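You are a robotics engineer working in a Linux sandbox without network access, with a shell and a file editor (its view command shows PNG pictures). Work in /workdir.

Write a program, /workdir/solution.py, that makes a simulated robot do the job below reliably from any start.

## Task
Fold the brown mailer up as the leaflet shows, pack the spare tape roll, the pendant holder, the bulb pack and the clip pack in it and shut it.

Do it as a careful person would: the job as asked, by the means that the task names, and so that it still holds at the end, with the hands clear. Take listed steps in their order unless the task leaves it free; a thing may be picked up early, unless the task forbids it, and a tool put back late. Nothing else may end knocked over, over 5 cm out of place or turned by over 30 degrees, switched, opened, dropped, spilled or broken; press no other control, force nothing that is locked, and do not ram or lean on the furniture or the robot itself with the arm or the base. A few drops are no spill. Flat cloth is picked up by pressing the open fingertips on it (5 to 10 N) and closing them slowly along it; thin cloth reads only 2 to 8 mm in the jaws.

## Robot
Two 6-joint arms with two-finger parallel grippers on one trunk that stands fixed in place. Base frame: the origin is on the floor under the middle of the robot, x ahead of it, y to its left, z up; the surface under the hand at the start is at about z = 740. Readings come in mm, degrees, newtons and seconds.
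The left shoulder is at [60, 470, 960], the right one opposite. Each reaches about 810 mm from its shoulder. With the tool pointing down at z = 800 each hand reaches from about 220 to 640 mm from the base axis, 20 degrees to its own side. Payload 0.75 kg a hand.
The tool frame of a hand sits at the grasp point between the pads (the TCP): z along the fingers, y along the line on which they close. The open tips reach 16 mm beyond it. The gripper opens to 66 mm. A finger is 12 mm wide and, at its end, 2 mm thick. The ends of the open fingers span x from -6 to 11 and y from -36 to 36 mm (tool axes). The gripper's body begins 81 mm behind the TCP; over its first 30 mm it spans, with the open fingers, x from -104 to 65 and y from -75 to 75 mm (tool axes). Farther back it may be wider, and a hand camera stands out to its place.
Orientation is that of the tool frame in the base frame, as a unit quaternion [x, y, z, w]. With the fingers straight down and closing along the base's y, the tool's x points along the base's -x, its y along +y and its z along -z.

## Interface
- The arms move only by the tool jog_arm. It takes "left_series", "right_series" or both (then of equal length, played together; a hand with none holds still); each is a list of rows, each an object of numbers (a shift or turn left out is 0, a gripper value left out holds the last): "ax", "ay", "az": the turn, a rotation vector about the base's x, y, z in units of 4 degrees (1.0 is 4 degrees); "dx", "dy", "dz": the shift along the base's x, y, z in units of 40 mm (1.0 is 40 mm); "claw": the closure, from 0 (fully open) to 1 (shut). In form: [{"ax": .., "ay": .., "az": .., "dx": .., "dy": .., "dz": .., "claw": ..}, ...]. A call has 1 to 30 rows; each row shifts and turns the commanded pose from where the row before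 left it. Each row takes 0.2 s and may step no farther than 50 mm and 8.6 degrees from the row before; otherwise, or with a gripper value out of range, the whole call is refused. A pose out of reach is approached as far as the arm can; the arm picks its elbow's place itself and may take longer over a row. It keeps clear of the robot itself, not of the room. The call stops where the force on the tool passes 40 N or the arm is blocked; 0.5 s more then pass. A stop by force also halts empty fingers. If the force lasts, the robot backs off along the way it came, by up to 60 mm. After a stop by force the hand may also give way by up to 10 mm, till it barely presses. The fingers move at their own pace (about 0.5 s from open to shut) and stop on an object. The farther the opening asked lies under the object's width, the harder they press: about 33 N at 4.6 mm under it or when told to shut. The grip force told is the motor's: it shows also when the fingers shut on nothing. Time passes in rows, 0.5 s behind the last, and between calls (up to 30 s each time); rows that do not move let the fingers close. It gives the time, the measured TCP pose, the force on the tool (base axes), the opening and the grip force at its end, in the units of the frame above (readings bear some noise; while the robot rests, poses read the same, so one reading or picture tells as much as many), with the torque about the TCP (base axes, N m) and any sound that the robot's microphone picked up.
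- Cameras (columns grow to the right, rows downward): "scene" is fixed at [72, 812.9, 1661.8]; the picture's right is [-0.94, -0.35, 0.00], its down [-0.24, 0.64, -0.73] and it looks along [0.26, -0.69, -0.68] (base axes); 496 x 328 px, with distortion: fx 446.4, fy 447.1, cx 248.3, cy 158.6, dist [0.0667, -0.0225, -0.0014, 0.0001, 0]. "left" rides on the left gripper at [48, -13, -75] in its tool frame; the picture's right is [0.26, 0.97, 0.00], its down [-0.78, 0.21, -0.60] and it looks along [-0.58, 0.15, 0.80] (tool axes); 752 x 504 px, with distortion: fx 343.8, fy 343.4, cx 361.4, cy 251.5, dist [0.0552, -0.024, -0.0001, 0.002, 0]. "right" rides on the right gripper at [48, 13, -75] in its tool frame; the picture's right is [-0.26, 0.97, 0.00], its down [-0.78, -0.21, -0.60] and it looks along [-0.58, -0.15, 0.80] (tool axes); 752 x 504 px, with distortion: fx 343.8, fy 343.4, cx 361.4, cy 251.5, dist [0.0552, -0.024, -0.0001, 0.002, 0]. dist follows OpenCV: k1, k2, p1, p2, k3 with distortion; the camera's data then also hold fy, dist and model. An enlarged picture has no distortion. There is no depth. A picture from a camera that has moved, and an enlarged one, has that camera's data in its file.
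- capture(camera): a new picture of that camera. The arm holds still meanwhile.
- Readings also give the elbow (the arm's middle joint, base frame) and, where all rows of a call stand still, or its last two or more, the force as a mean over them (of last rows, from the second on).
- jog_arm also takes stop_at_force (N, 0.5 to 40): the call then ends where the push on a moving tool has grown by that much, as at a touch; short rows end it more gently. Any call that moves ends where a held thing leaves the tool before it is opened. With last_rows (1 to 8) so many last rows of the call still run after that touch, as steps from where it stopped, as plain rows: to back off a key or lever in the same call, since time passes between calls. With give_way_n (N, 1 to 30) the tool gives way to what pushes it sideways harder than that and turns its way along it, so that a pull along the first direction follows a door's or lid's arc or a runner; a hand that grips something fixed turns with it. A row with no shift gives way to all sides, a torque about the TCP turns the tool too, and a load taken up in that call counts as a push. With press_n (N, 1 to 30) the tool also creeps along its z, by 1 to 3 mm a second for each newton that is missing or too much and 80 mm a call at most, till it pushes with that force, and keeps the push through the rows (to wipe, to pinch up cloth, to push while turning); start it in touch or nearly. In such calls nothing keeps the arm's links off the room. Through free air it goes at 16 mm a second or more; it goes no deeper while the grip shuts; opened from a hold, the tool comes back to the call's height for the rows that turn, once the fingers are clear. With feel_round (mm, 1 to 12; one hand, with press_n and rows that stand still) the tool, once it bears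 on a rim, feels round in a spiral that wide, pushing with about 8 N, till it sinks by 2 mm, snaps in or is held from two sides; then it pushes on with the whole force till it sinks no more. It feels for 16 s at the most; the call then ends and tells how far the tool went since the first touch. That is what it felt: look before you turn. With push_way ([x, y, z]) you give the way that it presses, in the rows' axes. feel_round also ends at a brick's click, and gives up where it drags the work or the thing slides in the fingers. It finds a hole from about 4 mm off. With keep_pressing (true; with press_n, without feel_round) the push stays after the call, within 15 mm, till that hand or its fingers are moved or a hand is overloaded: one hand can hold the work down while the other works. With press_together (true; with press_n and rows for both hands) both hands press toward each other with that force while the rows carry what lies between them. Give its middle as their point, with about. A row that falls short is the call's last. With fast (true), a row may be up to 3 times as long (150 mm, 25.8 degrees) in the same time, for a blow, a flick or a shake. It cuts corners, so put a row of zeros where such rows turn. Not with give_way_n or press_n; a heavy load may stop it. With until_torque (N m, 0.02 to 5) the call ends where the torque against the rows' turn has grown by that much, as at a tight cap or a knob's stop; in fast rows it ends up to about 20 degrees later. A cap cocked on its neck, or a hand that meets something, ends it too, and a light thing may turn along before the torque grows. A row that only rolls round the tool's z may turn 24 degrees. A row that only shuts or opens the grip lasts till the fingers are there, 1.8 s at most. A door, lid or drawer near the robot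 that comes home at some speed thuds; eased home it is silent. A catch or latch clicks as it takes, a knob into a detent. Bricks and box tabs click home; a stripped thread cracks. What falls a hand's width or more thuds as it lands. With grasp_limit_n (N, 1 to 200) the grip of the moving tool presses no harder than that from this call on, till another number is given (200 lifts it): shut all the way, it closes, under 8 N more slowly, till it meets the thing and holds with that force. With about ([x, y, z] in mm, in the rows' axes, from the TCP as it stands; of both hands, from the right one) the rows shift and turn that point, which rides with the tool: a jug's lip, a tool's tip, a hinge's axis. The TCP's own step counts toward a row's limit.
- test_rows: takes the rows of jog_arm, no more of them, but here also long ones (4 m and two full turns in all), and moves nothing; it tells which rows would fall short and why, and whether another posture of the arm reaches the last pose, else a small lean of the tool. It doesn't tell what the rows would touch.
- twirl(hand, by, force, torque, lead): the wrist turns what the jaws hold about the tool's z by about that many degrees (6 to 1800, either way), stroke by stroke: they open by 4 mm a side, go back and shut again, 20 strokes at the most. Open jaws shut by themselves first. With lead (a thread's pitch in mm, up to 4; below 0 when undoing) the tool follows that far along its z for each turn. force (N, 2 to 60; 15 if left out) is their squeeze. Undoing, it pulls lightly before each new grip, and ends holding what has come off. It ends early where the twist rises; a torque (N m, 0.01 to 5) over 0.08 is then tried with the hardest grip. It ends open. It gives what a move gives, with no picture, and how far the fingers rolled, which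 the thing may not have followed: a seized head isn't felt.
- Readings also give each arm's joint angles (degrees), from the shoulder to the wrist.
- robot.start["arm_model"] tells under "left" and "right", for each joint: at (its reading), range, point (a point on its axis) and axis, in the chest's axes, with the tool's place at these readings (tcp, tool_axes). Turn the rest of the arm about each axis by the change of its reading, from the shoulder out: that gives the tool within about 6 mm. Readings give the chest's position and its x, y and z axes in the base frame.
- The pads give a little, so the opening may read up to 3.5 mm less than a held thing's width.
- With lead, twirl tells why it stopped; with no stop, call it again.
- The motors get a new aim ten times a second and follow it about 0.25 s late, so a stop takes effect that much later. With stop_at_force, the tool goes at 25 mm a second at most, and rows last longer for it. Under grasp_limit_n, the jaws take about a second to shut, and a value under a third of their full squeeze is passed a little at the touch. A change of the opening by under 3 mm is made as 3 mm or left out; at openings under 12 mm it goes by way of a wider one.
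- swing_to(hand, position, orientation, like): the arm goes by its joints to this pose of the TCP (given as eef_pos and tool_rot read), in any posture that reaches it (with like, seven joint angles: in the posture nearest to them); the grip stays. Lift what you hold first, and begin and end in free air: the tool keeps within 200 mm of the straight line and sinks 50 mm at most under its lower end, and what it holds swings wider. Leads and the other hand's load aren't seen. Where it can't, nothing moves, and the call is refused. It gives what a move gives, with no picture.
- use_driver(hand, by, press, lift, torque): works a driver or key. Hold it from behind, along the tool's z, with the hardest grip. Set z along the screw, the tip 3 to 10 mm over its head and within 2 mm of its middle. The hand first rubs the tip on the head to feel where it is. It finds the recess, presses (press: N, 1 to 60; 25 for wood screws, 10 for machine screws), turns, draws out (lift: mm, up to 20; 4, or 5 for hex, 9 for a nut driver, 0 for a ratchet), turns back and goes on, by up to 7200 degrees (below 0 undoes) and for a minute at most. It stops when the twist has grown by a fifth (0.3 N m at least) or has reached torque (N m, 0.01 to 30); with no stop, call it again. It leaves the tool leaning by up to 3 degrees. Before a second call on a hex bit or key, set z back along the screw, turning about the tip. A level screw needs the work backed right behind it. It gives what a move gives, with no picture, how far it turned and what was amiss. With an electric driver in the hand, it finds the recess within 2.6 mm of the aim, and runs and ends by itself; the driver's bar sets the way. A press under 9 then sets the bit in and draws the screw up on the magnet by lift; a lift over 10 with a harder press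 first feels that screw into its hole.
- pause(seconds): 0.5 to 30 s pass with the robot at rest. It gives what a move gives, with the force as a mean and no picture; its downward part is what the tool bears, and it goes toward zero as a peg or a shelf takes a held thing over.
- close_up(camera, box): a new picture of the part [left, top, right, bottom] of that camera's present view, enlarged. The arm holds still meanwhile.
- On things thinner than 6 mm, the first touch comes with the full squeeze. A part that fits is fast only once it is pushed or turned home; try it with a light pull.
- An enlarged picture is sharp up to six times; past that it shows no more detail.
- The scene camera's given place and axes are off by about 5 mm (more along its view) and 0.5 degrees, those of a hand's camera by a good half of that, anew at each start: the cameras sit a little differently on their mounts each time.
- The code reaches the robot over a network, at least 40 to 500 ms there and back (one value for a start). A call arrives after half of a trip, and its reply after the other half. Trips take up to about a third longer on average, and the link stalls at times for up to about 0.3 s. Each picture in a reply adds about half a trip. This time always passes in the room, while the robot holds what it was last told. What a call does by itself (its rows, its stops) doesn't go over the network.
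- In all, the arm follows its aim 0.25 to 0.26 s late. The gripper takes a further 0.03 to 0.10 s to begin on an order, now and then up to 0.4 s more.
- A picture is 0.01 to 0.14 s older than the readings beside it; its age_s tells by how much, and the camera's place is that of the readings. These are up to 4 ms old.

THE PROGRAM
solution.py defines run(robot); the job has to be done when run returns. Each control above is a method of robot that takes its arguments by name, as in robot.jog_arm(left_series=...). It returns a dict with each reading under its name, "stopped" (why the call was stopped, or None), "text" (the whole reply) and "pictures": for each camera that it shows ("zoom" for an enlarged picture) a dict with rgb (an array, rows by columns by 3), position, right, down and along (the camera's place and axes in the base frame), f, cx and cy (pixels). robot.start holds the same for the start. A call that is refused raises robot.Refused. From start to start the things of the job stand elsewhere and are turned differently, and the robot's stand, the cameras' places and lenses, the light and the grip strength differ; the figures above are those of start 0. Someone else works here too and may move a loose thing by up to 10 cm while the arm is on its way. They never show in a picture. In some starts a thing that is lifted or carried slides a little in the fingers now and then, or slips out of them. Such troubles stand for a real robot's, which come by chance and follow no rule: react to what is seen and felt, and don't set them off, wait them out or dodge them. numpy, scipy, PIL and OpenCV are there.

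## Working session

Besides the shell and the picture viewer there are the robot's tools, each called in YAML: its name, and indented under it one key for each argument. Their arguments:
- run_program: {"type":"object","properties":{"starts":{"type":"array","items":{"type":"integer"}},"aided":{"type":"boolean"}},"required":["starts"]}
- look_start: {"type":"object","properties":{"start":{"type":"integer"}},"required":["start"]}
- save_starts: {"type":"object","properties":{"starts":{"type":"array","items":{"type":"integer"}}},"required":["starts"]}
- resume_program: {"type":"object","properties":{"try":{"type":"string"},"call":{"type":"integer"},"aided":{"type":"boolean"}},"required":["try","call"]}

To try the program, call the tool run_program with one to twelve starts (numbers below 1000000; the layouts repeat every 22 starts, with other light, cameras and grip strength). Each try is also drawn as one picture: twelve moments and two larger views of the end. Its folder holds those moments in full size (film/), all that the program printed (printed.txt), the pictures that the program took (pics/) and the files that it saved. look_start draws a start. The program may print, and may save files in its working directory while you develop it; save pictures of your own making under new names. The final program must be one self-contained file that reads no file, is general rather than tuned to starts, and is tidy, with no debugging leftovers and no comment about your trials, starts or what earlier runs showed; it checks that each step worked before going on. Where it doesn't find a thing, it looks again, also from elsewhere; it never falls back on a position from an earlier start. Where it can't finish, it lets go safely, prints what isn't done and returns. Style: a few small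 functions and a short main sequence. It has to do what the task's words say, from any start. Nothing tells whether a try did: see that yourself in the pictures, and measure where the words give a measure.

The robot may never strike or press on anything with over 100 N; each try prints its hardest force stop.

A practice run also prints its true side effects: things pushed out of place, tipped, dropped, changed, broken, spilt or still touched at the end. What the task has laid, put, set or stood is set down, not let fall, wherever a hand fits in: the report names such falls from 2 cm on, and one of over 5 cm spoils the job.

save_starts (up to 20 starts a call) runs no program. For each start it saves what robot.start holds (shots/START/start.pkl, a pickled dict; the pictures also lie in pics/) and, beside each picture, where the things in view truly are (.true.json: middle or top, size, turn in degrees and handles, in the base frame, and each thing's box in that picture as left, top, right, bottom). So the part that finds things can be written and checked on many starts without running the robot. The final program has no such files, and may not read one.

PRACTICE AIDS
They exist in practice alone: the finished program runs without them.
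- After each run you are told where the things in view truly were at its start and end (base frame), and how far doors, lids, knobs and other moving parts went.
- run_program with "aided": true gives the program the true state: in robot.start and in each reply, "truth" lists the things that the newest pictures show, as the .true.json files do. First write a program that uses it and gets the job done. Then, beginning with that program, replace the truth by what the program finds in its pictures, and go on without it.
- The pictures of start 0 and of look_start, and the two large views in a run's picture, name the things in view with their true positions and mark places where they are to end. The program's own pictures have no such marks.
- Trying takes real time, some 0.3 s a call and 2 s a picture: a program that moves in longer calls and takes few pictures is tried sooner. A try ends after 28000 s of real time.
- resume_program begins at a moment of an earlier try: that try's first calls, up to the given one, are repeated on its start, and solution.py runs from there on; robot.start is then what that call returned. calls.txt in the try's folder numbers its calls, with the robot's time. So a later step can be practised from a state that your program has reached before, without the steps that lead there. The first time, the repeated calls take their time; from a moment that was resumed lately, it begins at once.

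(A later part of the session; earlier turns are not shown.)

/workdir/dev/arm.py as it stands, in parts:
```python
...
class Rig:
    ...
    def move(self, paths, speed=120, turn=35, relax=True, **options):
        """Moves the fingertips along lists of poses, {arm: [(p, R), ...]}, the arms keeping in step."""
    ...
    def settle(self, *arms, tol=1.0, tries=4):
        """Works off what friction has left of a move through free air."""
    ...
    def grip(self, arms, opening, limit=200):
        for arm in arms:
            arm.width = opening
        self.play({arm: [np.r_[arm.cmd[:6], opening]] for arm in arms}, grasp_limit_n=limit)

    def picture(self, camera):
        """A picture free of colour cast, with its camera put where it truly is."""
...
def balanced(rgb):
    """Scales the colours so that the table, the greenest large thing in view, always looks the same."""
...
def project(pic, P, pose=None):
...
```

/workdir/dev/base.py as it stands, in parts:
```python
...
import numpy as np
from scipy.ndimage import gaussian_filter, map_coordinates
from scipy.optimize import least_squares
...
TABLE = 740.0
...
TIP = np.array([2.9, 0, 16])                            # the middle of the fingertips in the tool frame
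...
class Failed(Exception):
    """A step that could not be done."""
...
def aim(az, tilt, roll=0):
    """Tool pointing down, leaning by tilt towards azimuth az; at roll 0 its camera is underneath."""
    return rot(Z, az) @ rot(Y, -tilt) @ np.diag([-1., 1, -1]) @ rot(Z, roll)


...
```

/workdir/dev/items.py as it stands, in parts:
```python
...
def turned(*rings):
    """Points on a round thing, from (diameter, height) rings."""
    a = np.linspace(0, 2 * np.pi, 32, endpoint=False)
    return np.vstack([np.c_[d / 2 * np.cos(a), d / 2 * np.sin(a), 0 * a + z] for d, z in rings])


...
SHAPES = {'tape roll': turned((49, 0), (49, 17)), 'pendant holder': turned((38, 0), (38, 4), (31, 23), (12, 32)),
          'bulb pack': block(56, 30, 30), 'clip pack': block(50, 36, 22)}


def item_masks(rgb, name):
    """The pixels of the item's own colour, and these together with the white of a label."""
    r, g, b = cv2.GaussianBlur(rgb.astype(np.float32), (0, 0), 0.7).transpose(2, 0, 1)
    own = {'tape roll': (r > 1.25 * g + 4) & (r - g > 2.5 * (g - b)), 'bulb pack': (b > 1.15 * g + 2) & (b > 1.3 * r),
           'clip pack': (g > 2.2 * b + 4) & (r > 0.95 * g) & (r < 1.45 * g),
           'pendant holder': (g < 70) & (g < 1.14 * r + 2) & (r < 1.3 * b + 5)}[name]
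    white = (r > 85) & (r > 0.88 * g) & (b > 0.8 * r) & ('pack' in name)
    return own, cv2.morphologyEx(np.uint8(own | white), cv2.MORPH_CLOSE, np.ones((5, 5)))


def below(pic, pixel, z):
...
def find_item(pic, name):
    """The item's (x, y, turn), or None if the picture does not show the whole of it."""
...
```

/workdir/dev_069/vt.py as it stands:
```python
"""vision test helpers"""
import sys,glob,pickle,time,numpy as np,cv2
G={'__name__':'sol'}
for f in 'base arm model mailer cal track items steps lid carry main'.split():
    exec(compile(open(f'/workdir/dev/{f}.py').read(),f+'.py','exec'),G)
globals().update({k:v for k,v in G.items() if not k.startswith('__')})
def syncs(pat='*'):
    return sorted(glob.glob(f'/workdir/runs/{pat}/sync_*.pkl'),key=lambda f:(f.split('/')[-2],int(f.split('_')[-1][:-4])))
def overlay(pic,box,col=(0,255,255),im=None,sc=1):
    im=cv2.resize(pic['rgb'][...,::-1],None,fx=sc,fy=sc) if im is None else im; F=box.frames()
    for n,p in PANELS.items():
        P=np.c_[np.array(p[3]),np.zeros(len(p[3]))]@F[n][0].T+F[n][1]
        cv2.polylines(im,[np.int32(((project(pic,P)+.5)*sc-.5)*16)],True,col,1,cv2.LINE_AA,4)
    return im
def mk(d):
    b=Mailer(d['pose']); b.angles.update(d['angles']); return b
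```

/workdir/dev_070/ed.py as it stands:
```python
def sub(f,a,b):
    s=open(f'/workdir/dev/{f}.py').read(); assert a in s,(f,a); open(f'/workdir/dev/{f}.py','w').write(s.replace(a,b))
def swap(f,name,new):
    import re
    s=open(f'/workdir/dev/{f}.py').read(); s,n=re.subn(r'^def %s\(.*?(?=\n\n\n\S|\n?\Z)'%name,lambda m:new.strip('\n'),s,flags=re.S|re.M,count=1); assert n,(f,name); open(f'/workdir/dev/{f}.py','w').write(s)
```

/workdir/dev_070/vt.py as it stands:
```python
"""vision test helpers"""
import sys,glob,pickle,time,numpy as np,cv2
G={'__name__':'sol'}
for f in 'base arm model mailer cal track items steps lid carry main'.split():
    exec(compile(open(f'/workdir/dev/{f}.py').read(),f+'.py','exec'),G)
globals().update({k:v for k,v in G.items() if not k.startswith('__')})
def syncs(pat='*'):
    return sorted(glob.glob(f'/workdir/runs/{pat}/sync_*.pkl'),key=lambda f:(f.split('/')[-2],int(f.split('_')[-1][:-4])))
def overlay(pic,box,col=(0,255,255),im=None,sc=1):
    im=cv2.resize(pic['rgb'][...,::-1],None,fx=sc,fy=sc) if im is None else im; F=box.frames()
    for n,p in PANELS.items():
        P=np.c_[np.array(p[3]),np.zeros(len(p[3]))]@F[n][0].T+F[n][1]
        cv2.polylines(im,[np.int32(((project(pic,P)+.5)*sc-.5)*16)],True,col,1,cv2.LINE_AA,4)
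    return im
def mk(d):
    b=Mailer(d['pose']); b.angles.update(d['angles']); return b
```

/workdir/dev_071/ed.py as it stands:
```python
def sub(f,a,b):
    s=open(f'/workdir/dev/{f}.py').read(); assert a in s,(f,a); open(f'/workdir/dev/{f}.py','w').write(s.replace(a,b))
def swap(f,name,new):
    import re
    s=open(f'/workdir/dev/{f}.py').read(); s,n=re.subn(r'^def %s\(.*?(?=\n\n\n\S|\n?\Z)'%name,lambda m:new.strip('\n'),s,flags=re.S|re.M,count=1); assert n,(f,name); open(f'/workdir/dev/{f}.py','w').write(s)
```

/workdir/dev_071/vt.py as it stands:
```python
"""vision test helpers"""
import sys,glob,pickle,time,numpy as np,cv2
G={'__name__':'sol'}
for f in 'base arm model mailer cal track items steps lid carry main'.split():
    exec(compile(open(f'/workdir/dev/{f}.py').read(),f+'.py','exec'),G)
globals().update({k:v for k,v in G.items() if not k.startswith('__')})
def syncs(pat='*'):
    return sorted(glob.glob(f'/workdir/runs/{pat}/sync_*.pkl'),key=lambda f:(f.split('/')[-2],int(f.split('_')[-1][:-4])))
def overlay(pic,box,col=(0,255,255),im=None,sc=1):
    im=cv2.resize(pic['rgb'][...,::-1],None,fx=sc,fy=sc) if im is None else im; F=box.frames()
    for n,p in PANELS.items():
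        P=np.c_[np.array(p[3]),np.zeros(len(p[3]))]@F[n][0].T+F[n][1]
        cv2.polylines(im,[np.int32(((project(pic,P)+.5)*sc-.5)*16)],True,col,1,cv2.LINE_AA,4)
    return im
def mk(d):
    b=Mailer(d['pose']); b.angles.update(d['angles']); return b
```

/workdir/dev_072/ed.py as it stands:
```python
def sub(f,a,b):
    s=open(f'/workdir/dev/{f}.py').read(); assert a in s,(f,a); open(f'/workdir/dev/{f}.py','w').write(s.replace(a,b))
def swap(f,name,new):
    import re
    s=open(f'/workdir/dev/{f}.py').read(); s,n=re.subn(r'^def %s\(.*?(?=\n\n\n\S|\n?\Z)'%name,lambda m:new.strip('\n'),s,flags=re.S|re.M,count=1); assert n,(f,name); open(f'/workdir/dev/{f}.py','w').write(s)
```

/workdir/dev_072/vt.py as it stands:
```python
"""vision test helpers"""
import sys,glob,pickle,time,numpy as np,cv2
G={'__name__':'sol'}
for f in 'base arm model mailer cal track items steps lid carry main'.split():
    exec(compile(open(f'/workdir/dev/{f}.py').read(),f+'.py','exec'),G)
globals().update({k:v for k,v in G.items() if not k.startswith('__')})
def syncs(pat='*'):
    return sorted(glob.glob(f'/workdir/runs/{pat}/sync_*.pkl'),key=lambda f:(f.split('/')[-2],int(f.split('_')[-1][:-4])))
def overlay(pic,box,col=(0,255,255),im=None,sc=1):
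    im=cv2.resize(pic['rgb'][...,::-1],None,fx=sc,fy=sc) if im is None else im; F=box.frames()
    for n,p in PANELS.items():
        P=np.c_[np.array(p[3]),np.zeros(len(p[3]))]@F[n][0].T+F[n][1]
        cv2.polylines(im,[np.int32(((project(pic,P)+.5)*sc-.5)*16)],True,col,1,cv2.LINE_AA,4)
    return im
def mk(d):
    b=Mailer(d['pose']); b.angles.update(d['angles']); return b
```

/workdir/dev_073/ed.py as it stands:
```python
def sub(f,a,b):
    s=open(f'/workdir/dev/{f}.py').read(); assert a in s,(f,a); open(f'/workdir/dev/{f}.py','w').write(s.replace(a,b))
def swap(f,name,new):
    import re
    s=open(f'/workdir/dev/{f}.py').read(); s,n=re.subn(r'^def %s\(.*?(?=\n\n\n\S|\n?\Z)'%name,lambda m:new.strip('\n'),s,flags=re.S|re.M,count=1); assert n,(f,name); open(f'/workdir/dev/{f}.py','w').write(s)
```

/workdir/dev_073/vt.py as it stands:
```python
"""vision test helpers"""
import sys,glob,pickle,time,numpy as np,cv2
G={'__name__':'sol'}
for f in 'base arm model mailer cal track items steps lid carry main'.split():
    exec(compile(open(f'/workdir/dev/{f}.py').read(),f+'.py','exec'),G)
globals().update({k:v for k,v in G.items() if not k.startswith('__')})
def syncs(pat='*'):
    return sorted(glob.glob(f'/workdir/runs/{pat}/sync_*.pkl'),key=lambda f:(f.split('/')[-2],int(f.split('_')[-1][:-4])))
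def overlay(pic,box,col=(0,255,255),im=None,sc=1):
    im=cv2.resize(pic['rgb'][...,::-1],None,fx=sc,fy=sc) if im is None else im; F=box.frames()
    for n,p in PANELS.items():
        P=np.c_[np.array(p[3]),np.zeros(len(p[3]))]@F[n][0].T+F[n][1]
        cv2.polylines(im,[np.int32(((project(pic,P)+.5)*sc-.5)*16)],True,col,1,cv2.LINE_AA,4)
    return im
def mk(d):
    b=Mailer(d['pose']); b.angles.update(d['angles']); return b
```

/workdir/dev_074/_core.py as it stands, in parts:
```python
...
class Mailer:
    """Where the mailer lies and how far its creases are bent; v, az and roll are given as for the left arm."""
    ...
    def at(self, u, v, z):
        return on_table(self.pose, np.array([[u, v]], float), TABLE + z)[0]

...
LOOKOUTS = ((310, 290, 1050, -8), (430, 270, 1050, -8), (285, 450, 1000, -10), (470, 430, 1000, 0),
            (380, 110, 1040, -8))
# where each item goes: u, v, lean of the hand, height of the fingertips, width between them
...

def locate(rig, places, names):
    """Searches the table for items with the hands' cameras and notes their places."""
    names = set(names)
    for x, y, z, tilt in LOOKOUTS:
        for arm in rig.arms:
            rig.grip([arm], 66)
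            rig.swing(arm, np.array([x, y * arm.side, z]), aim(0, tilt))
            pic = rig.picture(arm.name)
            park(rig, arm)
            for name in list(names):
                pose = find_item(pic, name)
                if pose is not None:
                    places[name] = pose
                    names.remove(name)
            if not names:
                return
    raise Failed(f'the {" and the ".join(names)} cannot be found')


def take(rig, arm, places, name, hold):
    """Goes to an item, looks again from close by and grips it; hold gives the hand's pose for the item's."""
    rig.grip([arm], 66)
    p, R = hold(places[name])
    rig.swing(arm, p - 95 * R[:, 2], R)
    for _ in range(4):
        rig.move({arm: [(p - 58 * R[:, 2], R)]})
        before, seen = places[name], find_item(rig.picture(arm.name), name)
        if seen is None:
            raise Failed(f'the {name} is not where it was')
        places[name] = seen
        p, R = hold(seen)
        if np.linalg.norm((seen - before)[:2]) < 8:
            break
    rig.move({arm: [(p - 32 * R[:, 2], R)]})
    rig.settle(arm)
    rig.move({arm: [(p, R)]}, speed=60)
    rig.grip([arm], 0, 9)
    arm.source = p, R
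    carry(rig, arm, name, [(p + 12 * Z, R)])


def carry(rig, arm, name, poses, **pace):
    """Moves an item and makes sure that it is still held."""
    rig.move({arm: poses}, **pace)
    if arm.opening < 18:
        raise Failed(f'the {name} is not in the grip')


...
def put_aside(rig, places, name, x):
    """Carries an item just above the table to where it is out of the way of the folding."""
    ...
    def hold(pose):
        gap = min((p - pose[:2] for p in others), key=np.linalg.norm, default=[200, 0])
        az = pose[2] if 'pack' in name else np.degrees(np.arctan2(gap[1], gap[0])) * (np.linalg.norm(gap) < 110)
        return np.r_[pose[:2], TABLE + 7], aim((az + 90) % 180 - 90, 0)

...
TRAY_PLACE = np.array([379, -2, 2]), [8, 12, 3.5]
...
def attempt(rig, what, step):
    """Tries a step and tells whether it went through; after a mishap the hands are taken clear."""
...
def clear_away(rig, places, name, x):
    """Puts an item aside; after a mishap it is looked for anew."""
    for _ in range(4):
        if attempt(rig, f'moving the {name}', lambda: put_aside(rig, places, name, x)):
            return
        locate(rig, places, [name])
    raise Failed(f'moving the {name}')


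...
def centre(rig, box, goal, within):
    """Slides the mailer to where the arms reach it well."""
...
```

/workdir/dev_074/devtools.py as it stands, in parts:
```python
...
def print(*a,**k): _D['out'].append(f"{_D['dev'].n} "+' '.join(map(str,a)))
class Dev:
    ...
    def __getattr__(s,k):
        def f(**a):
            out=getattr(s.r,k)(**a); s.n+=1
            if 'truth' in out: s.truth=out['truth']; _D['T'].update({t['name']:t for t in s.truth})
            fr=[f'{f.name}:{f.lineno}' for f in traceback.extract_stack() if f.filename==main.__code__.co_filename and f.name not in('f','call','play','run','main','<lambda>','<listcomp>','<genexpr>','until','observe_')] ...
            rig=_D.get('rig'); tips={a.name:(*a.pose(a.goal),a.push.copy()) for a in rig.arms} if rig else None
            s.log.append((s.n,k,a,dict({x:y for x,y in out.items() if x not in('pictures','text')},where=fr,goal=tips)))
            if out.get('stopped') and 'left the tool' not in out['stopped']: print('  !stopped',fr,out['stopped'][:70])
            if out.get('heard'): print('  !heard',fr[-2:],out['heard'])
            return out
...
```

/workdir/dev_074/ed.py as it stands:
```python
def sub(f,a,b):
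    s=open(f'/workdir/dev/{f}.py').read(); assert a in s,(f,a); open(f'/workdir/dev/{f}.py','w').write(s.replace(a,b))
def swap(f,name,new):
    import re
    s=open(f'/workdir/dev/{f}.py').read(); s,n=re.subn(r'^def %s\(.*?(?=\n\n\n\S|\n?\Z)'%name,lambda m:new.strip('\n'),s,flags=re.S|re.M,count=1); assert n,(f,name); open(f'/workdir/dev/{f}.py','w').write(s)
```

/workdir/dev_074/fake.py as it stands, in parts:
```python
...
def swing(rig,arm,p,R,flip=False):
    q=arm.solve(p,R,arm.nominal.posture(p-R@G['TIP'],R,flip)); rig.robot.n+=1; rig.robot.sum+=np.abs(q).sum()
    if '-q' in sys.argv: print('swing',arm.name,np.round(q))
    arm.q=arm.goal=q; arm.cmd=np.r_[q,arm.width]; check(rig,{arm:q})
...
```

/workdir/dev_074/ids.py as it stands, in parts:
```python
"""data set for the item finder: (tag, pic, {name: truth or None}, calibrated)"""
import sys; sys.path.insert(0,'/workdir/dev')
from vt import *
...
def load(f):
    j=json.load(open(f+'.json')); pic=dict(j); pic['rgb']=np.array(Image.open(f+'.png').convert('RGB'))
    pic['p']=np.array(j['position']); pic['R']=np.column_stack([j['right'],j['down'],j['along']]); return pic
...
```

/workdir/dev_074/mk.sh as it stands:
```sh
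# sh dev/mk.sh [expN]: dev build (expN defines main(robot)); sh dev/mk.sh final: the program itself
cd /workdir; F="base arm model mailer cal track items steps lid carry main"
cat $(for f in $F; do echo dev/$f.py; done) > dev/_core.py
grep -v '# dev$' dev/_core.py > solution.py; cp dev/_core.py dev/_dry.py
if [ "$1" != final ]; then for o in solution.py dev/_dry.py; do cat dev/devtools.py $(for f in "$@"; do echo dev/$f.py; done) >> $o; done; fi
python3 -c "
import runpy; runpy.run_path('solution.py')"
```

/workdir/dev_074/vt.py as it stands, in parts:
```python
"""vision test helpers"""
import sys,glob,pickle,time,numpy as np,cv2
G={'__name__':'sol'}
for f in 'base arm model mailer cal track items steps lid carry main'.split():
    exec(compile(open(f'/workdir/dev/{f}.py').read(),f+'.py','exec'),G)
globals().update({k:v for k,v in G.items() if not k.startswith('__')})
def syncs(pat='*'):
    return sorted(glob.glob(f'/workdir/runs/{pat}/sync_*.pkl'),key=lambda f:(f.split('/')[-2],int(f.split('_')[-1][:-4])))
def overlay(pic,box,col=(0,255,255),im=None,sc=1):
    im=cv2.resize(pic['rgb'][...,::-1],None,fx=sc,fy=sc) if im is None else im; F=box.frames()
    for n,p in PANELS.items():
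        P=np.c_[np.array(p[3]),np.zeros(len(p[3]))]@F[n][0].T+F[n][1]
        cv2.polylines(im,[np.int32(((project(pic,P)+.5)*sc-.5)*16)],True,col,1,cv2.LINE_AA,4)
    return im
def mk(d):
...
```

```bash
cd /workdir; cat > /tmp/cov.py <<'E'
import sys; sys.path.insert(0,'/workdir/dev')
from ids import *
d=pickle.load(open('runs/073_start131/items.pkl','rb')); pic=d[0][2]
ref=load('runs/075_start221/pics/068_left')['rgb']; fing=cv2.morphologyEx(np.uint8((ref.max(2)<50)&(ref[...,1]<1.2*ref[...,0]+3)),cv2.MORPH_OPEN,np.ones((7,7))); fing[:150]=0; fing[:300,520:]=0
fing=cv2.dilate(cv2.morphologyEx(fing,cv2.MORPH_CLOSE,np.ones((61,61))),np.ones((15,15))); fing[:6]=fing[-6:]=1; fing[:,:6]=fing[:,-6:]=1
def sees(L,x,y,name='bulb pack'):
    R=aim(0,L[3]); tcp=np.array(L[:3],float)-R@TIP; cam=(tcp+R@pic['on_tool'][0],R@pic['on_tool'][1])
    P=turned((62,0),(62,30))+[x,y,TABLE]; q=np.int32(project(pic,P,cam))
    return (q>=0).all() and (q<[752,504]).all() and not fing[q[:,1],q[:,0]].any()
for x in range(620,219,-25):
    print(x,' '.join('%-4s'%(''.join(str(k) for k,L in enumerate(LOOKOUTS) if sees(L,x,y)) or '.') for y in range(600,49,-25)))
print('   ',' '.join('%-4d'%y for y in range(600,49,-25)))
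pts=[]
for s in range(22):
    T=json.load(open(f'shots/{s}/pics/000_scene.true.json'))['things']; pts+=[(t['centre'][0],abs(t['centre'][1])) for t in T if t['name'].replace('spare ','') in SHAPES]
print(np.percentile(pts,[0,5,50,95,100],axis=0).T)
E
python3 /tmp/cov.py
```

```text
620 2    2    23   023  023  023  023  0123 0123 012  01   01   014  014  014  014  4    4    4    4    4    4    4   
595 2    2    2    23   023  023  02   012  012  012  01   01   01   014  014  014  4    34   4    4    4    4    4   
570 2    2    2    23   023  02   02   02   012  012  01   01   01   014  0134 034  34   4    4    4    4    4    .   
545 12   2    23   23   23   023  02   02   012  01   01   01   013  03   0134 034  34   4    4    4    4    4    .   
520 123  123  23   23   23   023  02   02   012  013  013  013  03   03   034  34   4    4    4    4    4    4    .   
495 123  123  123  23   23   234  0234 0234 0123 013  013  013  0    01   0    4    4    4    4    4    14   1    1   
470 123  1234 1234 1234 1234 1234 1234 01234 0124 01   01   01   0    0    0    4    4    14   1    1    1    1    1   
445 13   1234 1234 1234 124  124  124  0124 014  01   01   01   01   0    1    14   14   14   1    1    1    1    1   
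420 01   12   124  124  124  124  124  124  014  014  014  014  1    14   14   14   14   14   1    .    .    .    .   
395 01   1    12   124  124  124  124  124  014  014  014  14   14   14   14   4    4    4    4    .    .    04   04  
370 01   01   012  12   124  14   14   014  014  014  014  4    4    4    4    4    4    4    04   04   04   04   04  
345 01   01   012  012  0124 014  014  04   04   04   04   4    4    4    24   024  04   04   04   04   04   0    0   
320 01   01   012  012  02   04   024  04   04   04   04   024  024  024  024  024  04   04   0    0    0    .    .   
295 02   02   02   02   02   0    04   04   024  024  024  024  024  024  02   0    0    .    .    .    .    .    .   
270 02   02   02   02   02   02   02   024  024  024  02   0    0    0    .    .    .    .    .    .    .    .    .   
245 02   02   02   02   02   02   02   02   0    0    .    .    .    .    .    .    .    .    .    .    .    .    .   
220 02   02   02   02   0    0    .    .    .    .    .    .    .    .    .    .    .    .    .    .    .    .    .   
    600  575  550  525  500  475  450  425  400  375  350  325  300  275  250  225  200  175  150  125  100  75   50  
[[259.   275.05 414.5  543.95 573.  ]
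 [210.   219.35 302.5  344.6  414.  ]]
```

```bash
cd /workdir; cat > /tmp/d7.py <<'E'
import sys; sys.path.insert(0,'/workdir/dev')
from vt import *
import re
ims=[]
for d in sorted(glob.glob('/workdir/runs/07[23]_start*'))[:6]:
    ns=[int(l.split()[0]) for l in open(d+'/dev.txt') if re.match(r'\d+ pack 2',l)]; row=[]
    for n in ns[:2]:
        s=pickle.load(open(f'{d}/sync_{n}.pkl','rb')); box=Mailer(*s['est'])
        for p in s['pics']:
            rgb=balanced(p['rgb']); c=np.int32(project(p,box.at(0,0,30))); own=item_masks(rgb,'pendant holder')[0]
            a=rgb[max(c[1]-80,0):c[1]+80,c[0]-95:c[0]+95,::-1]; m=own[max(c[1]-80,0):c[1]+80,c[0]-95:c[0]+95]
            b=a.copy(); b[m]=(255,0,255); row+=[cv2.resize(np.uint8(np.clip(a*1.5,0,255)),(190,160)),cv2.resize(b,(190,160))]
    ims.append(np.hstack(row))
cv2.imwrite('v/a.png',np.vstack(ims))
E
python3 /tmp/d7.py
```

```text
(no output)
```

View /workdir/v/a.png

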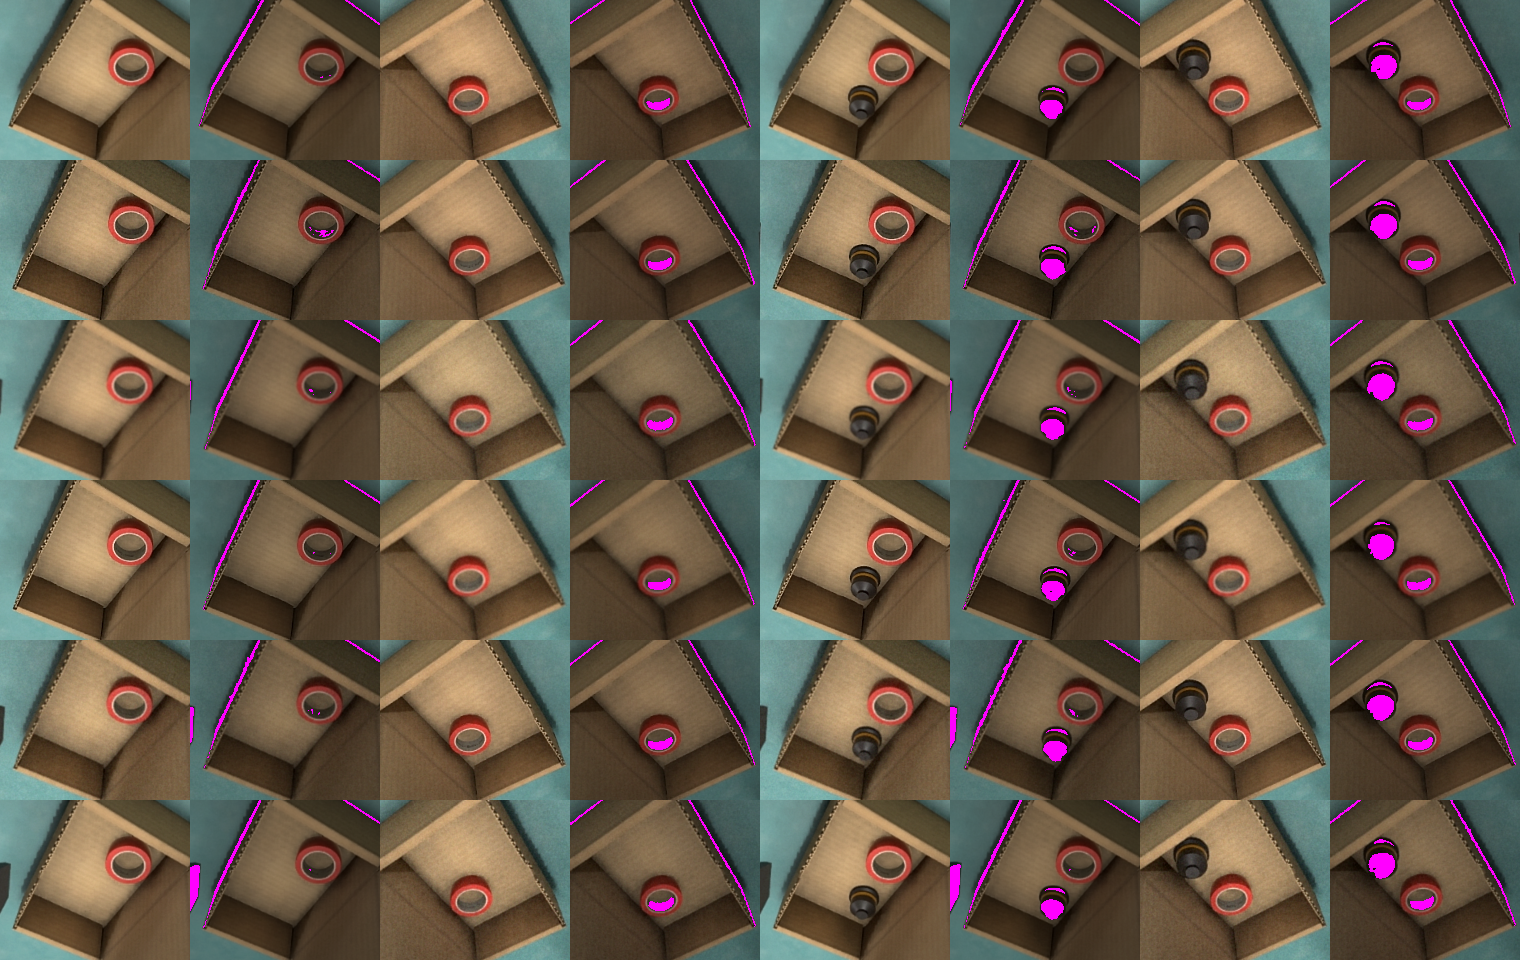

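```bash
cd /workdir; python3 - <<'E'
import sys; sys.path.insert(0,'dev')
from ed import *
swap('items','item_masks','''def item_masks(rgb, name):
    """The pixels of the item's own colour, and these together with the white of a label."""
    r, g, b = cv2.GaussianBlur(rgb.astype(np.float32), (0, 0), 0.7).transpose(2, 0, 1)
    red = (r > 1.25 * g + 4) & (r - g > 2.5 * (g - b))
    own = {'tape roll': red, 'bulb pack': (b > 1.15 * g + 2) & (b > 1.3 * r),
           'clip pack': (g > 2.2 * b + 4) & (r > 0.95 * g) & (r < 1.45 * g),
           'pendant holder': (g < 70) & (g < 1.14 * r + 2) & (r < 1.3 * b + 5) & ~binary_fill_holes(red)}[name]
    white = (r > 85) & (r > 0.88 * g) & (b > 0.8 * r) & ('pack' in name)
    return own, cv2.morphologyEx(np.uint8(own | white), cv2.MORPH_CLOSE, np.ones((5, 5)))
''')
sub('base','import gaussian_filter','import binary_fill_holes, gaussian_filter')
E
python3 dev/tb.py 1000; cat >> /tmp/cov.py <<'E'
import itertools
grid=[(x,y) for x in range(235,601,20) for y in range(160,521,20)]
base=np.array([sum(sees(L,x,y) for L in LOOKOUTS) for x,y in grid]); w=np.where(base==0,4,np.where(base==1,1,0)); print(np.bincount(base))
res=[]
for L in itertools.product((240,270,300,340,380,420,470),(100,150,200,250,330),(1000,1040),(-16,-8,0)):
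    res.append((sum(k for k,(x,y) in zip(w,grid) if k and sees(L,x,y)),L))
print(sorted(res)[-8:],w.sum())
E
python3 /tmp/cov.py | tail -2
```

```text
('tape roll', False) [15  0  0]
('pendant holder', False) [30  0  0]
('bulb pack', False) [45  0  0]
('clip pack', False) [60  0  0]
('tape roll', True) [ 0  0 60]
('pendant holder', True) [ 0  0 45]
('bulb pack', True) [ 0  0 30]
('clip pack', True) [ 0  0 15]
[ 30  62 145 105  17   2]
[(np.int64(166), (240, 150, 1040, 0)), (np.int64(166), (270, 150, 1040, -8)), (np.int64(166), (300, 200, 1040, -16)), (np.int64(167), (270, 100, 1040, -16)), (np.int64(167), (300, 100, 1040, -16)), (np.int64(168), (240, 100, 1040, 0)), (np.int64(168), (270, 100, 1040, -8)), (np.int64(171), (240, 100, 1040, -8))] 182Traceback (most recent call last):
  File "/workdir/dev/tb.py", line 23, in <module>
    print(len(N),'inliers',np.percentile(N,[0,5,50]),'angle err raw/balanced',np.percentile(E1,[50,90,99,100],axis=0).T)
                                                                              ~~~~~~~~~~~~~^^^^^^^^^^^^^^^^^^^^^^^^^^
    return _quantile_unchecked(
        a, q, axis, out, overwrite_input, method, keepdims, weights)
    return _ureduce(a,
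                    func=_quantile_ureduce_func,
    ...<5 lines>...
                    overwrite_input=overwrite_input,
                    method=method)
    r = func(a, **kwargs)
    result = _quantile(arr,
                       quantiles=q,
    ...<2 lines>...
                       out=out,
                       weights=wgt)
    slices_having_nans = np.isnan(arr[-1, ...])
                                  ~~~^^^^^^^^^
IndexError: index -1 is out of bounds for axis 0 with size 0
```

```bash
cd /workdir; python3 - <<'E'
import sys; sys.path.insert(0,'dev')
from ed import *
sub('carry','''            (380, 110, 1040, -8))''','''            (380, 110, 1040, -8), (300, 190, 1040, -16))''')
sub('carry','''def locate(rig, places, names):
    """Searches the table for items with the hands' cameras and notes their places."""
    names = set(names)
    for x, y, z, tilt in LOOKOUTS:''','''def locate(rig, places, names, first=0):
    """Searches the table for items with the hands' cameras, from the given lookout on, and notes their places."""
    names = set(names)
    for x, y, z, tilt in LOOKOUTS[first:] + LOOKOUTS[:first]:''')
swap('carry','take','''def look_closely(rig, arm, name, p, R):
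    """Where an item is, seen from just before the pose that grips it or else from farther back."""
    for back in (58, 95, 140):
        rig.move({arm: [(p - back * R[:, 2], R)]})
        seen = find_item(rig.picture(arm.name), name)
        if seen is not None:
            return seen
    raise Failed(f'the {name} is not where it was')


def take(rig, arm, places, name, hold):
    """Goes to an item, looks again from close by and grips it; hold gives the hand's pose for the item's."""
    rig.grip([arm], 66)
    p, R = hold(places[name])
    rig.swing(arm, p - 95 * R[:, 2], R)
    for _ in range(4):
        before, places[name] = places[name], look_closely(rig, arm, name, p, R)
        p, R = hold(places[name])
        if np.linalg.norm((places[name] - before)[:2]) < 8:
            break
    rig.move({arm: [(p - 32 * R[:, 2], R)]})
    rig.settle(arm)
    rig.move({arm: [(p, R)]}, speed=60)
    rig.grip([arm], 0, 9)
    arm.source = p, R
    carry(rig, arm, name, [(p + 12 * Z, R)])
''')
sub('main','''    for _ in range(4):
        if attempt(rig, f'moving the {name}', lambda: put_aside(rig, places, name, x)):
            return
        locate(rig, places, [name])''','''    for k in range(4):
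        if attempt(rig, f'moving the {name}', lambda: put_aside(rig, places, name, x)):
            return
        locate(rig, places, [name], k)''')
sub('main','''    for _ in range(4):
        centre(rig, box, *TRAY_PLACE)
        enough''','''    for k in range(4):
        centre(rig, box, *TRAY_PLACE)
        enough''')
sub('main','''            return
        locate(rig, places, [name])
    raise Failed(f'packing''','''            return
        locate(rig, places, [name], k)
    raise Failed(f'packing''')
sub('devtools',"s.log.append((s.n,k,a,dict({x:y for x,y in out.items() if x not in('pictures','text')}","'out of reach' in out.get('text','') and print('  !reach',fr,out['text'][:600])\n            s.log.append((s.n,k,a,dict({x:y for x,y in out.items() if x not in('pictures','text')}")
E
sh dev/mk.sh; cat dev/fake.py | head -90; python3 dev/fake.py | tail -15
```

```text
"""dry run of solution.py: perfect arms, no pictures; reports table/platform/hand clearances"""
import sys, runpy, numpy as np, pickle, traceback
from scipy.spatial import cKDTree
src=open('/workdir/dev/_dry.py').read(); G={'__name__':'sol'}; exec(compile(src,'solution.py','exec'),G)
def hull(op):
    P=[]
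    for d in np.arange(10,96,10):
        w=6+22*min(d,70)/70; t=min(1.5+20.5*d/50,25)
        P+=[(x+2.9*(d<30),s*(op/2+t),d) for x in(-w,w) for s in(-1,1)]
    P+=[(x,y,d) for x in(-22,22) for y in np.linspace(-75,75,7) for d in(95,122)]
    P+=[(x,y,d) for x in(45,65) for y in(-30,0,30) for d in(85,105)]
    P+=[(x,y,d) for x in(-104,-70,-40) for y in(-22,22) for d in(125,165)]
    P+=[(x,y,d) for x in(-30,30) for y in(-30,30) for d in(150,185,216,245)]
    P=np.array(P,float); P[:,2]=16-P[:,2]; return P
def pts(a,q):
    p,R=a.true.fk(q[:6])[:2]; return p+hull(q[6] if len(q)>6 else a.width)@R.T
worst={}
import cv2
def samp(poly):
    poly=np.float32(poly); lo,hi=poly.min(0),poly.max(0)
    P=[(u,v,0) for u in np.linspace(lo[0],hi[0],int((hi[0]-lo[0])/8)+2) for v in np.linspace(lo[1],hi[1],int((hi[1]-lo[1])/8)+2) if cv2.pointPolygonTest(poly,(float(u),float(v)),True)>-.1]
    return np.array(P+[(*q,0) for q in poly])
SAMP={n:samp(p[3]) for n,p in G['PANELS'].items()}
def check(rig,qs):
    P={a:pts(a,qs.get(a,a.q)) for a in rig.arms}
    fr=[f for f in traceback.extract_stack() if f.filename=='solution.py' and f.name not in ('move','swing','play','grip','settle','carry','press','lift')][-1:]; key='/'.join(f'{f.name}:{f.lineno}' for f in fr)
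    out={'hands':cKDTree(P[rig.left]).query(P[rig.right])[0].min()-25}
    for a in qs:
        out['table'+a.name[0]]=P[a][:,2].min()-742; out['platform'+a.name[0]]=np.maximum(188-P[a][:,0],-1e9).__neg__().clip(None,1e9).__array__()[P[a][:,2]<843].min() if (P[a][:,2]<843).any() else 99
    box=BOX
    if box is not None:
        F=box.frames()
        for a in qs:
            p,R=a.true.fk(qs[a][:6])[:2]; op=qs[a][6]/2 if len(qs[a])>6 else a.width/2
            for n,S in SAMP.items():
                T=((S@F[n][0].T+F[n][1])-p)@R; T[:,2]=16-T[:,2]; T[:,1]=abs(T[:,1])
                for part,lo,hi in (('rail',(-22,-1e3,95),(22,75,122)),('cam',(20,-1e3,82),(65,30,108)),('dummy',(-104,-1e3,125),(-20,22,165)),('body',(-30,-1e3,122),(30,30,245)),('finger',(-24,op,50),(24,op+24,95))):
                    d=np.maximum(np.array(lo)-T,T-np.array(hi)).max(1).min()-4
                    if d<0: out[a.name[0]+part+'-'+n]=d
    for k,v in out.items():
        if v<0: worst[(key,k)]=min(worst.get((key,k),0),round(v))
Rig=G['Rig']
def play(rig,cmds,**o):
    n=max(len(c) for c in cmds.values()); rig.robot.n+=1; rig.robot.rows+=n
    rig.robot.sum+=sum(np.abs(np.array(c)).sum() for c in cmds.values())
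    for k in range(n):
        check(rig,{a:c[min(k,len(c)-1)] for a,c in cmds.items()})
    for a,c in cmds.items(): a.cmd=c[-1]; a.q=a.goal.copy(); a.opening=a.width or 30.
def swing(rig,arm,p,R,flip=False):
    q=arm.solve(p,R,arm.nominal.posture(p-R@G['TIP'],R,flip)); rig.robot.n+=1; rig.robot.sum+=np.abs(q).sum()
    if '-q' in sys.argv: print('swing',arm.name,np.round(q))
    arm.q=arm.goal=q; arm.cmd=np.r_[q,arm.width]; check(rig,{arm:q})
def commands(a,path,relax):
    a.goal=path[-1][:6]; a.push=path[-1][6:9]; a.width=path[-1][9]; return [np.r_[p[:6],p[9]] for p in path]
G['Arm'].commands=commands
Rig.clicks=property(lambda s:2*s.robot.n,lambda s,v:None); Rig.call=lambda *a,**k:{'stopped':None}; Rig.play=play; Rig.swing=swing; Rig.picture=lambda *a,**k:None
BOX=G['Mailer']([342,-2,11.]); G['print']=print
def observe(rig,box,*arms,**r):
    for a in arms or rig.arms: G['watch'](rig,a)
    G['park'](rig,*(arms or rig.arms)); return [0,0]
G['observe']=observe; G['prepare']=lambda p:p; G['find_blank']=lambda p:BOX; G['calibrate']=lambda *a:True; G['ckpt']=lambda *a:None
IT={'tape roll':[300,250,0.],'pendant holder':[480,215,0.],'bulb pack':[312,-340,20.],'clip pack':[409,-285,-40.]}
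G['shows_inside']=lambda *a:True; G['find_item']=lambda pic,n:np.array((G['_D']['places'] or IT).get(n,IT[n]))
_pinch=G['pinch_up']
def pinch(rig,box,arm,u,v,az,turn=36):
    _pinch(rig,box,arm,u,v,az); box.angles[('inner' if v>200 else 'bear' if u>0 else 'fear')+'RL'[arm.side>0]]=.575*(turn-13)
G['pinch_up']=pinch
_ears=G['fold_ears']
def ears(rig,box,a,b): _ears(rig,box,a,b); box.angles.update(back=84 if a.side<0 else 90,front=84 if a.side<0 else 90)
G['fold_ears']=ears
_stand=G['stand_wall']
def stand(rig,box,a,w): _stand(rig,box,a,w); box.angles[w]=90
G['stand_wall']=stand
_restore=G['restore']
def restore(*a):
    global BOX
    out=_restore(*a); BOX=out[1]; return out
G['restore']=restore
class Rb:
    n=0;rows=0;sum=0;start=pickle.load(open('/workdir/shots/13/start.pkl','rb')); truth=[]
    class Refused(Exception): pass
    def pause(s,**k): return {}
rb=Rb()
try: G['main'](rb)
except Exception: print([f'{f.name}:{f.lineno}' for f in traceback.extract_tb(sys.exc_info()[2])][1:],traceback.format_exc().splitlines()[-1])
print('dry ok, rows',rb.rows,'sum',round(rb.sum,2)); by={}
for (k,w),v in worst.items(): by.setdefault(k,[]).append(f'{w}{v}')
for k,v in by.items(): print(' ',k,*v)
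  fold_ear:1069 lcam-fearL-2 hands-7 lcam-front-3 lfinger-front-1 lfinger-fearL-1 rcam-front-2 rcam-fearR-1
  fold_ear:1072 lfinger-bearL-3 lfinger-fearL-8 rfinger-bearR-4 rfinger-fearR-9
  roll_side:1165 hands-8 lfinger-outerL-1 lfinger-topL-1 rfinger-outerR-1 rfinger-topR-1
  latch_side:1173 hands-4
  latch_side:1174 hands-1 lfinger-outerL-1 rfinger-outerR-1
  latch_side:1176 hands-5 lfinger-outerL-8 lfinger-topL-8 lfinger-innerL-7 lfinger-fearL-5 rfinger-outerR-8 rfinger-topR-8 rfinger-innerR-7 rfinger-fearR-5
  latch_side:1177 hands-5 lfinger-outerL-8 lfinger-topL-8 lfinger-innerL-7 lfinger-fearL-5 rfinger-outerR-8 rfinger-topR-8 rfinger-innerR-7 rfinger-fearR-5
  latch_side:1178 hands-5 lfinger-fearL-1 rfinger-fearR-1
  latch_side:1181 hands-5
  latch_side:1182 hands-5
  release:1393 lfinger-topL-2 lfinger-innerL-2 rfinger-topR-2 rfinger-innerR-2
  pack_item:1440 lfinger-topL-2 lfinger-innerL-2
  hold_side:1213 lfinger-outerL-2 lfinger-topL0 lfinger-innerL0 rfinger-outerR-2 rfinger-topR0 rfinger-innerR0
  fold_wing:1253 rfinger-lid-2 rfinger-wingR-2 lfinger-lid-2 lfinger-wingL-2
  fold_wing:1254 rfinger-lid-6 rfinger-wingR-6 lfinger-lid-6 lfinger-wingL-6
```

run_program:
  starts: [218,219,221]
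  aided: true

```text
start 218: the program ran to its end; ended at 1735 s after 957 calls; force stops 0; side effects: none; picture: runs/077_start218/film.png
truly, at the start (base frame, mm): brown mailer middle [371.0, -36.0, 741.0], turned -119.0 degrees; spare tape roll middle [277.0, 285.0, 748.0], turned 49.0 degrees; brown mailer inside top [375.0, -38.0, 743.0], turned -119.0 degrees; pendant holder middle [448.0, 248.0, 756.0], turned -121.0 degrees; bulb pack middle [397.0, -319.0, 755.0], turned -50.0 degrees; clip pack middle [539.0, -288.0, 751.0], turned -47.0 degrees; brown mailer right outer wall middle [312.0, -143.0, 741.0], turned to -0.0 degrees (shut 90.0, open 0.0); brown mailer right wall top middle [296.0, -171.0, 741.0], turned to 0.0 degrees (shut 90.0, open 0.0); brown mailer right back ear middle [389.0, -177.0, 741.0], turned to 0.0 degrees (shut 90.0, open 0.0); brown mailer right inner wall middle [281.0, -199.0, 741.0], turned to 0.0 degrees (shut 90.0, open 0.0); brown mailer back wall middle [446.0, -77.0, 741.0], turned to -0.0 degrees (shut 90.0, open 0.0); brown mailer left front ear middle [354.0, 106.0, 741.0], turned to -0.0 degrees (shut 90.0, open 0.0); brown mailer front wall middle [297.0, 6.0, 741.0], turned to 0.0 degrees (shut 90.0, open 0.0); brown mailer right lid wing middle [470.0, -209.0, 741.0], turned to 0.0 degrees (shut 90.0, open 0.0); brown mailer left outer wall middle [431.0, 71.0, 741.0], turned to -0.0 degrees (shut 90.0, open 0.0); brown mailer left wall top middle [447.0, 100.0, 741.0], turned to 0.0 degrees (shut 90.0, open 0.0)
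truly, at the end (base frame, mm): brown mailer right wall top middle [384.0, -86.0, 799.0], turned to 91.8 degrees (shut 90.0, open 0.0); brown mailer left wall top middle [375.0, 94.0, 800.0], turned to 88.5 degrees (shut 90.0, open 0.0); brown mailer right outer wall middle [384.0, -90.0, 771.0], turned to 89.5 degrees (shut 90.0, open 0.0); brown mailer left outer wall middle [374.0, 97.0, 771.0], turned to 89.5 degrees (shut 90.0, open 0.0); brown mailer right inner wall middle [384.0, -82.0, 771.0], turned to 87.5 degrees (shut 90.0, open 0.0); brown mailer left lid wing middle [375.0, 83.0, 776.0], turned to 96.8 degrees (shut 90.0, open 0.0)
truly, parts that move: brown mailer right outer wall turns from 90 (shut) to 0 (open) degrees: -0 at the start, -2.7 to 90.5 on the way, 89.5 at the end; brown mailer right wall top turns from 90 (shut) to 0 (open) degrees: 0 at the start, -3.7 to 99 on the way, 91.8 at the end; brown mailer right back ear turns from 90 (shut) to 0 (open) degrees: 0 at the start, -45.1 to 152.8 on the way, 89.5 at the end; brown mailer right inner wall turns from 90 (shut) to 0 (open) degrees: 0 at the start, 0 to 106.7 on the way, 87.5 at the end; brown mailer back wall turns from 90 (shut) to 0 (open) degrees: -0 at the start, -0 to 162.6 on the way, 91.3 at the end; brown mailer left front ear turns from 90 (shut) to 0 (open) degrees: -0 at the start, -77.1 to 169.6 on the way, 89.5 at the end; brown mailer front wall turns from 90 (shut) to 0 (open) degrees: 0 at the start, 0 to 162.2 on the way, 89.2 at the end; brown mailer right lid wing turns from 90 (shut) to 0 (open) degrees: 0 at the start, 0 to 172 on the way, 97.2 at the end
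957 The mailer is folded, packed and shut.

start 219: the program ran to its end; ended at 2067 s after 1559 calls; force stops 0; side effects: none; picture: runs/077_start219/film.png
truly, at the start (base frame, mm): brown mailer middle [332.0, 23.0, 741.0], turned -88.0 degrees; spare tape roll middle [372.0, 321.0, 748.0], turned 73.0 degrees; brown mailer inside top [336.0, 23.0, 743.0], turned -88.0 degrees; pendant holder middle [460.0, 289.0, 756.0], turned -75.0 degrees; bulb pack middle [328.0, -321.0, 755.0], turned -71.0 degrees; clip pack middle [422.0, -297.0, 751.0], turned -90.0 degrees; brown mailer left outer wall middle [328.0, 145.0, 741.0], turned to -0.0 degrees (shut 90.0, open 0.0); brown mailer left wall top middle [327.0, 178.0, 741.0], turned to 0.0 degrees (shut 90.0, open 0.0); brown mailer left inner wall middle [326.0, 209.0, 741.0], turned to 0.0 degrees (shut 90.0, open 0.0); brown mailer left front ear middle [244.0, 135.0, 741.0], turned to -0.0 degrees (shut 90.0, open 0.0); brown mailer left back ear middle [413.0, 140.0, 741.0], turned to 0.0 degrees (shut 90.0, open 0.0); brown mailer front wall middle [247.0, 20.0, 741.0], turned to 0.0 degrees (shut 90.0, open 0.0); brown mailer back wall middle [418.0, 25.0, 741.0], turned to -0.0 degrees (shut 90.0, open 0.0); brown mailer left lid wing middle [499.0, 131.0, 741.0], turned to 0.0 degrees (shut 90.0, open 0.0); brown mailer right wall top middle [337.0, -132.0, 741.0], turned to 0.0 degrees (shut 90.0, open 0.0); brown mailer right inner wall middle [338.0, -164.0, 741.0], turned to 0.0 degrees (shut 90.0, open 0.0)
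truly, at the end (base frame, mm): brown mailer middle [520.0, -157.0, 741.0], turned -86.0 degrees; spare tape roll middle [540.0, -113.0, 751.0], turned 35.0 degrees; brown mailer inside top [524.0, -156.0, 743.0], turned -86.0 degrees; pendant holder middle [552.0, -196.0, 759.0], turned -139.0 degrees; bulb pack middle [486.0, -117.0, 758.0], turned 96.0 degrees; clip pack middle [495.0, -187.0, 754.0], turned 90.0 degrees; brown mailer tuck flap middle [470.0, -160.0, 865.0], turned to 58.7 degrees (shut 90.0, open 0.0); brown mailer right wall top middle [527.0, -247.0, 799.0], turned to 92.0 degrees (shut 90.0, open 0.0); brown mailer right outer wall middle [527.0, -250.0, 771.0], turned to 89.5 degrees (shut 90.0, open 0.0); brown mailer right inner wall middle [526.0, -243.0, 771.0], turned to 87.3 degrees (shut 90.0, open 0.0); brown mailer lid middle [535.0, -155.0, 836.0], turned to 48.7 degrees (shut 90.0, open 0.0); brown mailer front wall middle [464.0, -161.0, 770.0], turned to 90.6 degrees (shut 90.0, open 0.0); brown mailer left lid wing middle [514.0, -77.0, 821.0], turned to 95.1 degrees (shut 90.0, open 0.0); brown mailer back wall middle [576.0, -152.0, 771.0], turned to 89.8 degrees (shut 90.0, open 0.0)
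truly, parts that move: brown mailer left outer wall turns from 90 (shut) to 0 (open) degrees: -0 at the start, -0.6 to 90.4 on the way, 89.5 at the end; brown mailer left wall top turns from 90 (shut) to 0 (open) degrees: 0 at the start, 0 to 98.4 on the way, 86 at the end; brown mailer left inner wall turns from 90 (shut) to 0 (open) degrees: 0 at the start, 0 to 109.7 on the way, 93.3 at the end; brown mailer left front ear turns from 90 (shut) to 0 (open) degrees: -0 at the start, -76.5 to 169.9 on the way, 89.5 at the end; brown mailer left back ear turns from 90 (shut) to 0 (open) degrees: 0 at the start, -78.8 to 161.7 on the way, 89.5 at the end; brown mailer front wall turns from 90 (shut) to 0 (open) degrees: 0 at the start, 0 to 162 on the way, 90.6 at the end; brown mailer back wall turns from 90 (shut) to 0 (open) degrees: -0 at the start, -0 to 162.7 on the way, 89.8 at the end; brown mailer left lid wing turns from 90 (shut) to 0 (open) degrees: 0 at the start, 0 to 172 on the way, 95.1 at the end
1559 Gave up (shutting the lid). Not done: shutting the lid.

start 221: the program ran to its end; ended at 1449 s after 955 calls; force stops 0; side effects: none; picture: runs/077_start221/film.png
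truly, at the start (base frame, mm): brown mailer middle [351.0, 22.0, 741.0], turned -91.0 degrees; spare tape roll middle [274.0, 319.0, 748.0], turned 29.0 degrees; brown mailer inside top [355.0, 22.0, 743.0], turned -91.0 degrees; pendant holder middle [469.0, 210.0, 756.0], turned -87.0 degrees; bulb pack middle [334.0, -284.0, 755.0], turned -98.0 degrees; clip pack middle [497.0, -294.0, 751.0], turned -97.0 degrees; brown mailer left outer wall middle [354.0, 145.0, 741.0], turned to -0.0 degrees (shut 90.0, open 0.0); brown mailer left wall top middle [354.0, 177.0, 741.0], turned to 0.0 degrees (shut 90.0, open 0.0); brown mailer left front ear middle [269.0, 139.0, 741.0], turned to -0.0 degrees (shut 90.0, open 0.0); brown mailer left inner wall middle [355.0, 209.0, 741.0], turned to 0.0 degrees (shut 90.0, open 0.0); brown mailer left back ear middle [438.0, 135.0, 741.0], turned to 0.0 degrees (shut 90.0, open 0.0); brown mailer front wall middle [266.0, 24.0, 741.0], turned to 0.0 degrees (shut 90.0, open 0.0); brown mailer back wall middle [437.0, 20.0, 741.0], turned to -0.0 degrees (shut 90.0, open 0.0); brown mailer left lid wing middle [524.0, 122.0, 741.0], turned to 0.0 degrees (shut 90.0, open 0.0); brown mailer right front ear middle [264.0, -91.0, 741.0], turned to -0.0 degrees (shut 90.0, open 0.0); brown mailer right wall top middle [347.0, -133.0, 741.0], turned to 0.0 degrees (shut 90.0, open 0.0)
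truly, at the end (base frame, mm): brown mailer right wall top middle [387.0, -95.0, 799.0], turned to 92.6 degrees (shut 90.0, open 0.0); brown mailer left wall top middle [380.0, 85.0, 799.0], turned to 94.9 degrees (shut 90.0, open 0.0); brown mailer right outer wall middle [387.0, -98.0, 771.0], turned to 89.5 degrees (shut 90.0, open 0.0); brown mailer left outer wall middle [380.0, 89.0, 771.0], turned to 89.6 degrees (shut 90.0, open 0.0); brown mailer right inner wall middle [386.0, -91.0, 771.0], turned to 86.7 degrees (shut 90.0, open 0.0); brown mailer left inner wall middle [380.0, 82.0, 770.0], turned to 85.5 degrees (shut 90.0, open 0.0); brown mailer left lid wing middle [381.0, 75.0, 776.0], turned to 95.8 degrees (shut 90.0, open 0.0)
truly, parts that move: brown mailer left outer wall turns from 90 (shut) to 0 (open) degrees: -0 at the start, -0.8 to 90.4 on the way, 89.6 at the end; brown mailer left wall top turns from 90 (shut) to 0 (open) degrees: 0 at the start, 0 to 99.2 on the way, 94.9 at the end; brown mailer left front ear turns from 90 (shut) to 0 (open) degrees: -0 at the start, -76.5 to 170.5 on the way, 89.5 at the end; brown mailer left inner wall turns from 90 (shut) to 0 (open) degrees: 0 at the start, 0 to 109.9 on the way, 85.5 at the end; brown mailer left back ear turns from 90 (shut) to 0 (open) degrees: 0 at the start, -78.8 to 162.3 on the way, 89.5 at the end; brown mailer front wall turns from 90 (shut) to 0 (open) degrees: 0 at the start, 0 to 162 on the way, 89.3 at the end; brown mailer back wall turns from 90 (shut) to 0 (open) degrees: -0 at the start, -0 to 162.6 on the way, 91.1 at the end; brown mailer left lid wing turns from 90 (shut) to 0 (open) degrees: 0 at the start, -1.4 to 172 on the way, 95.8 at the end
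954 The mailer is folded, packed and shut.
```

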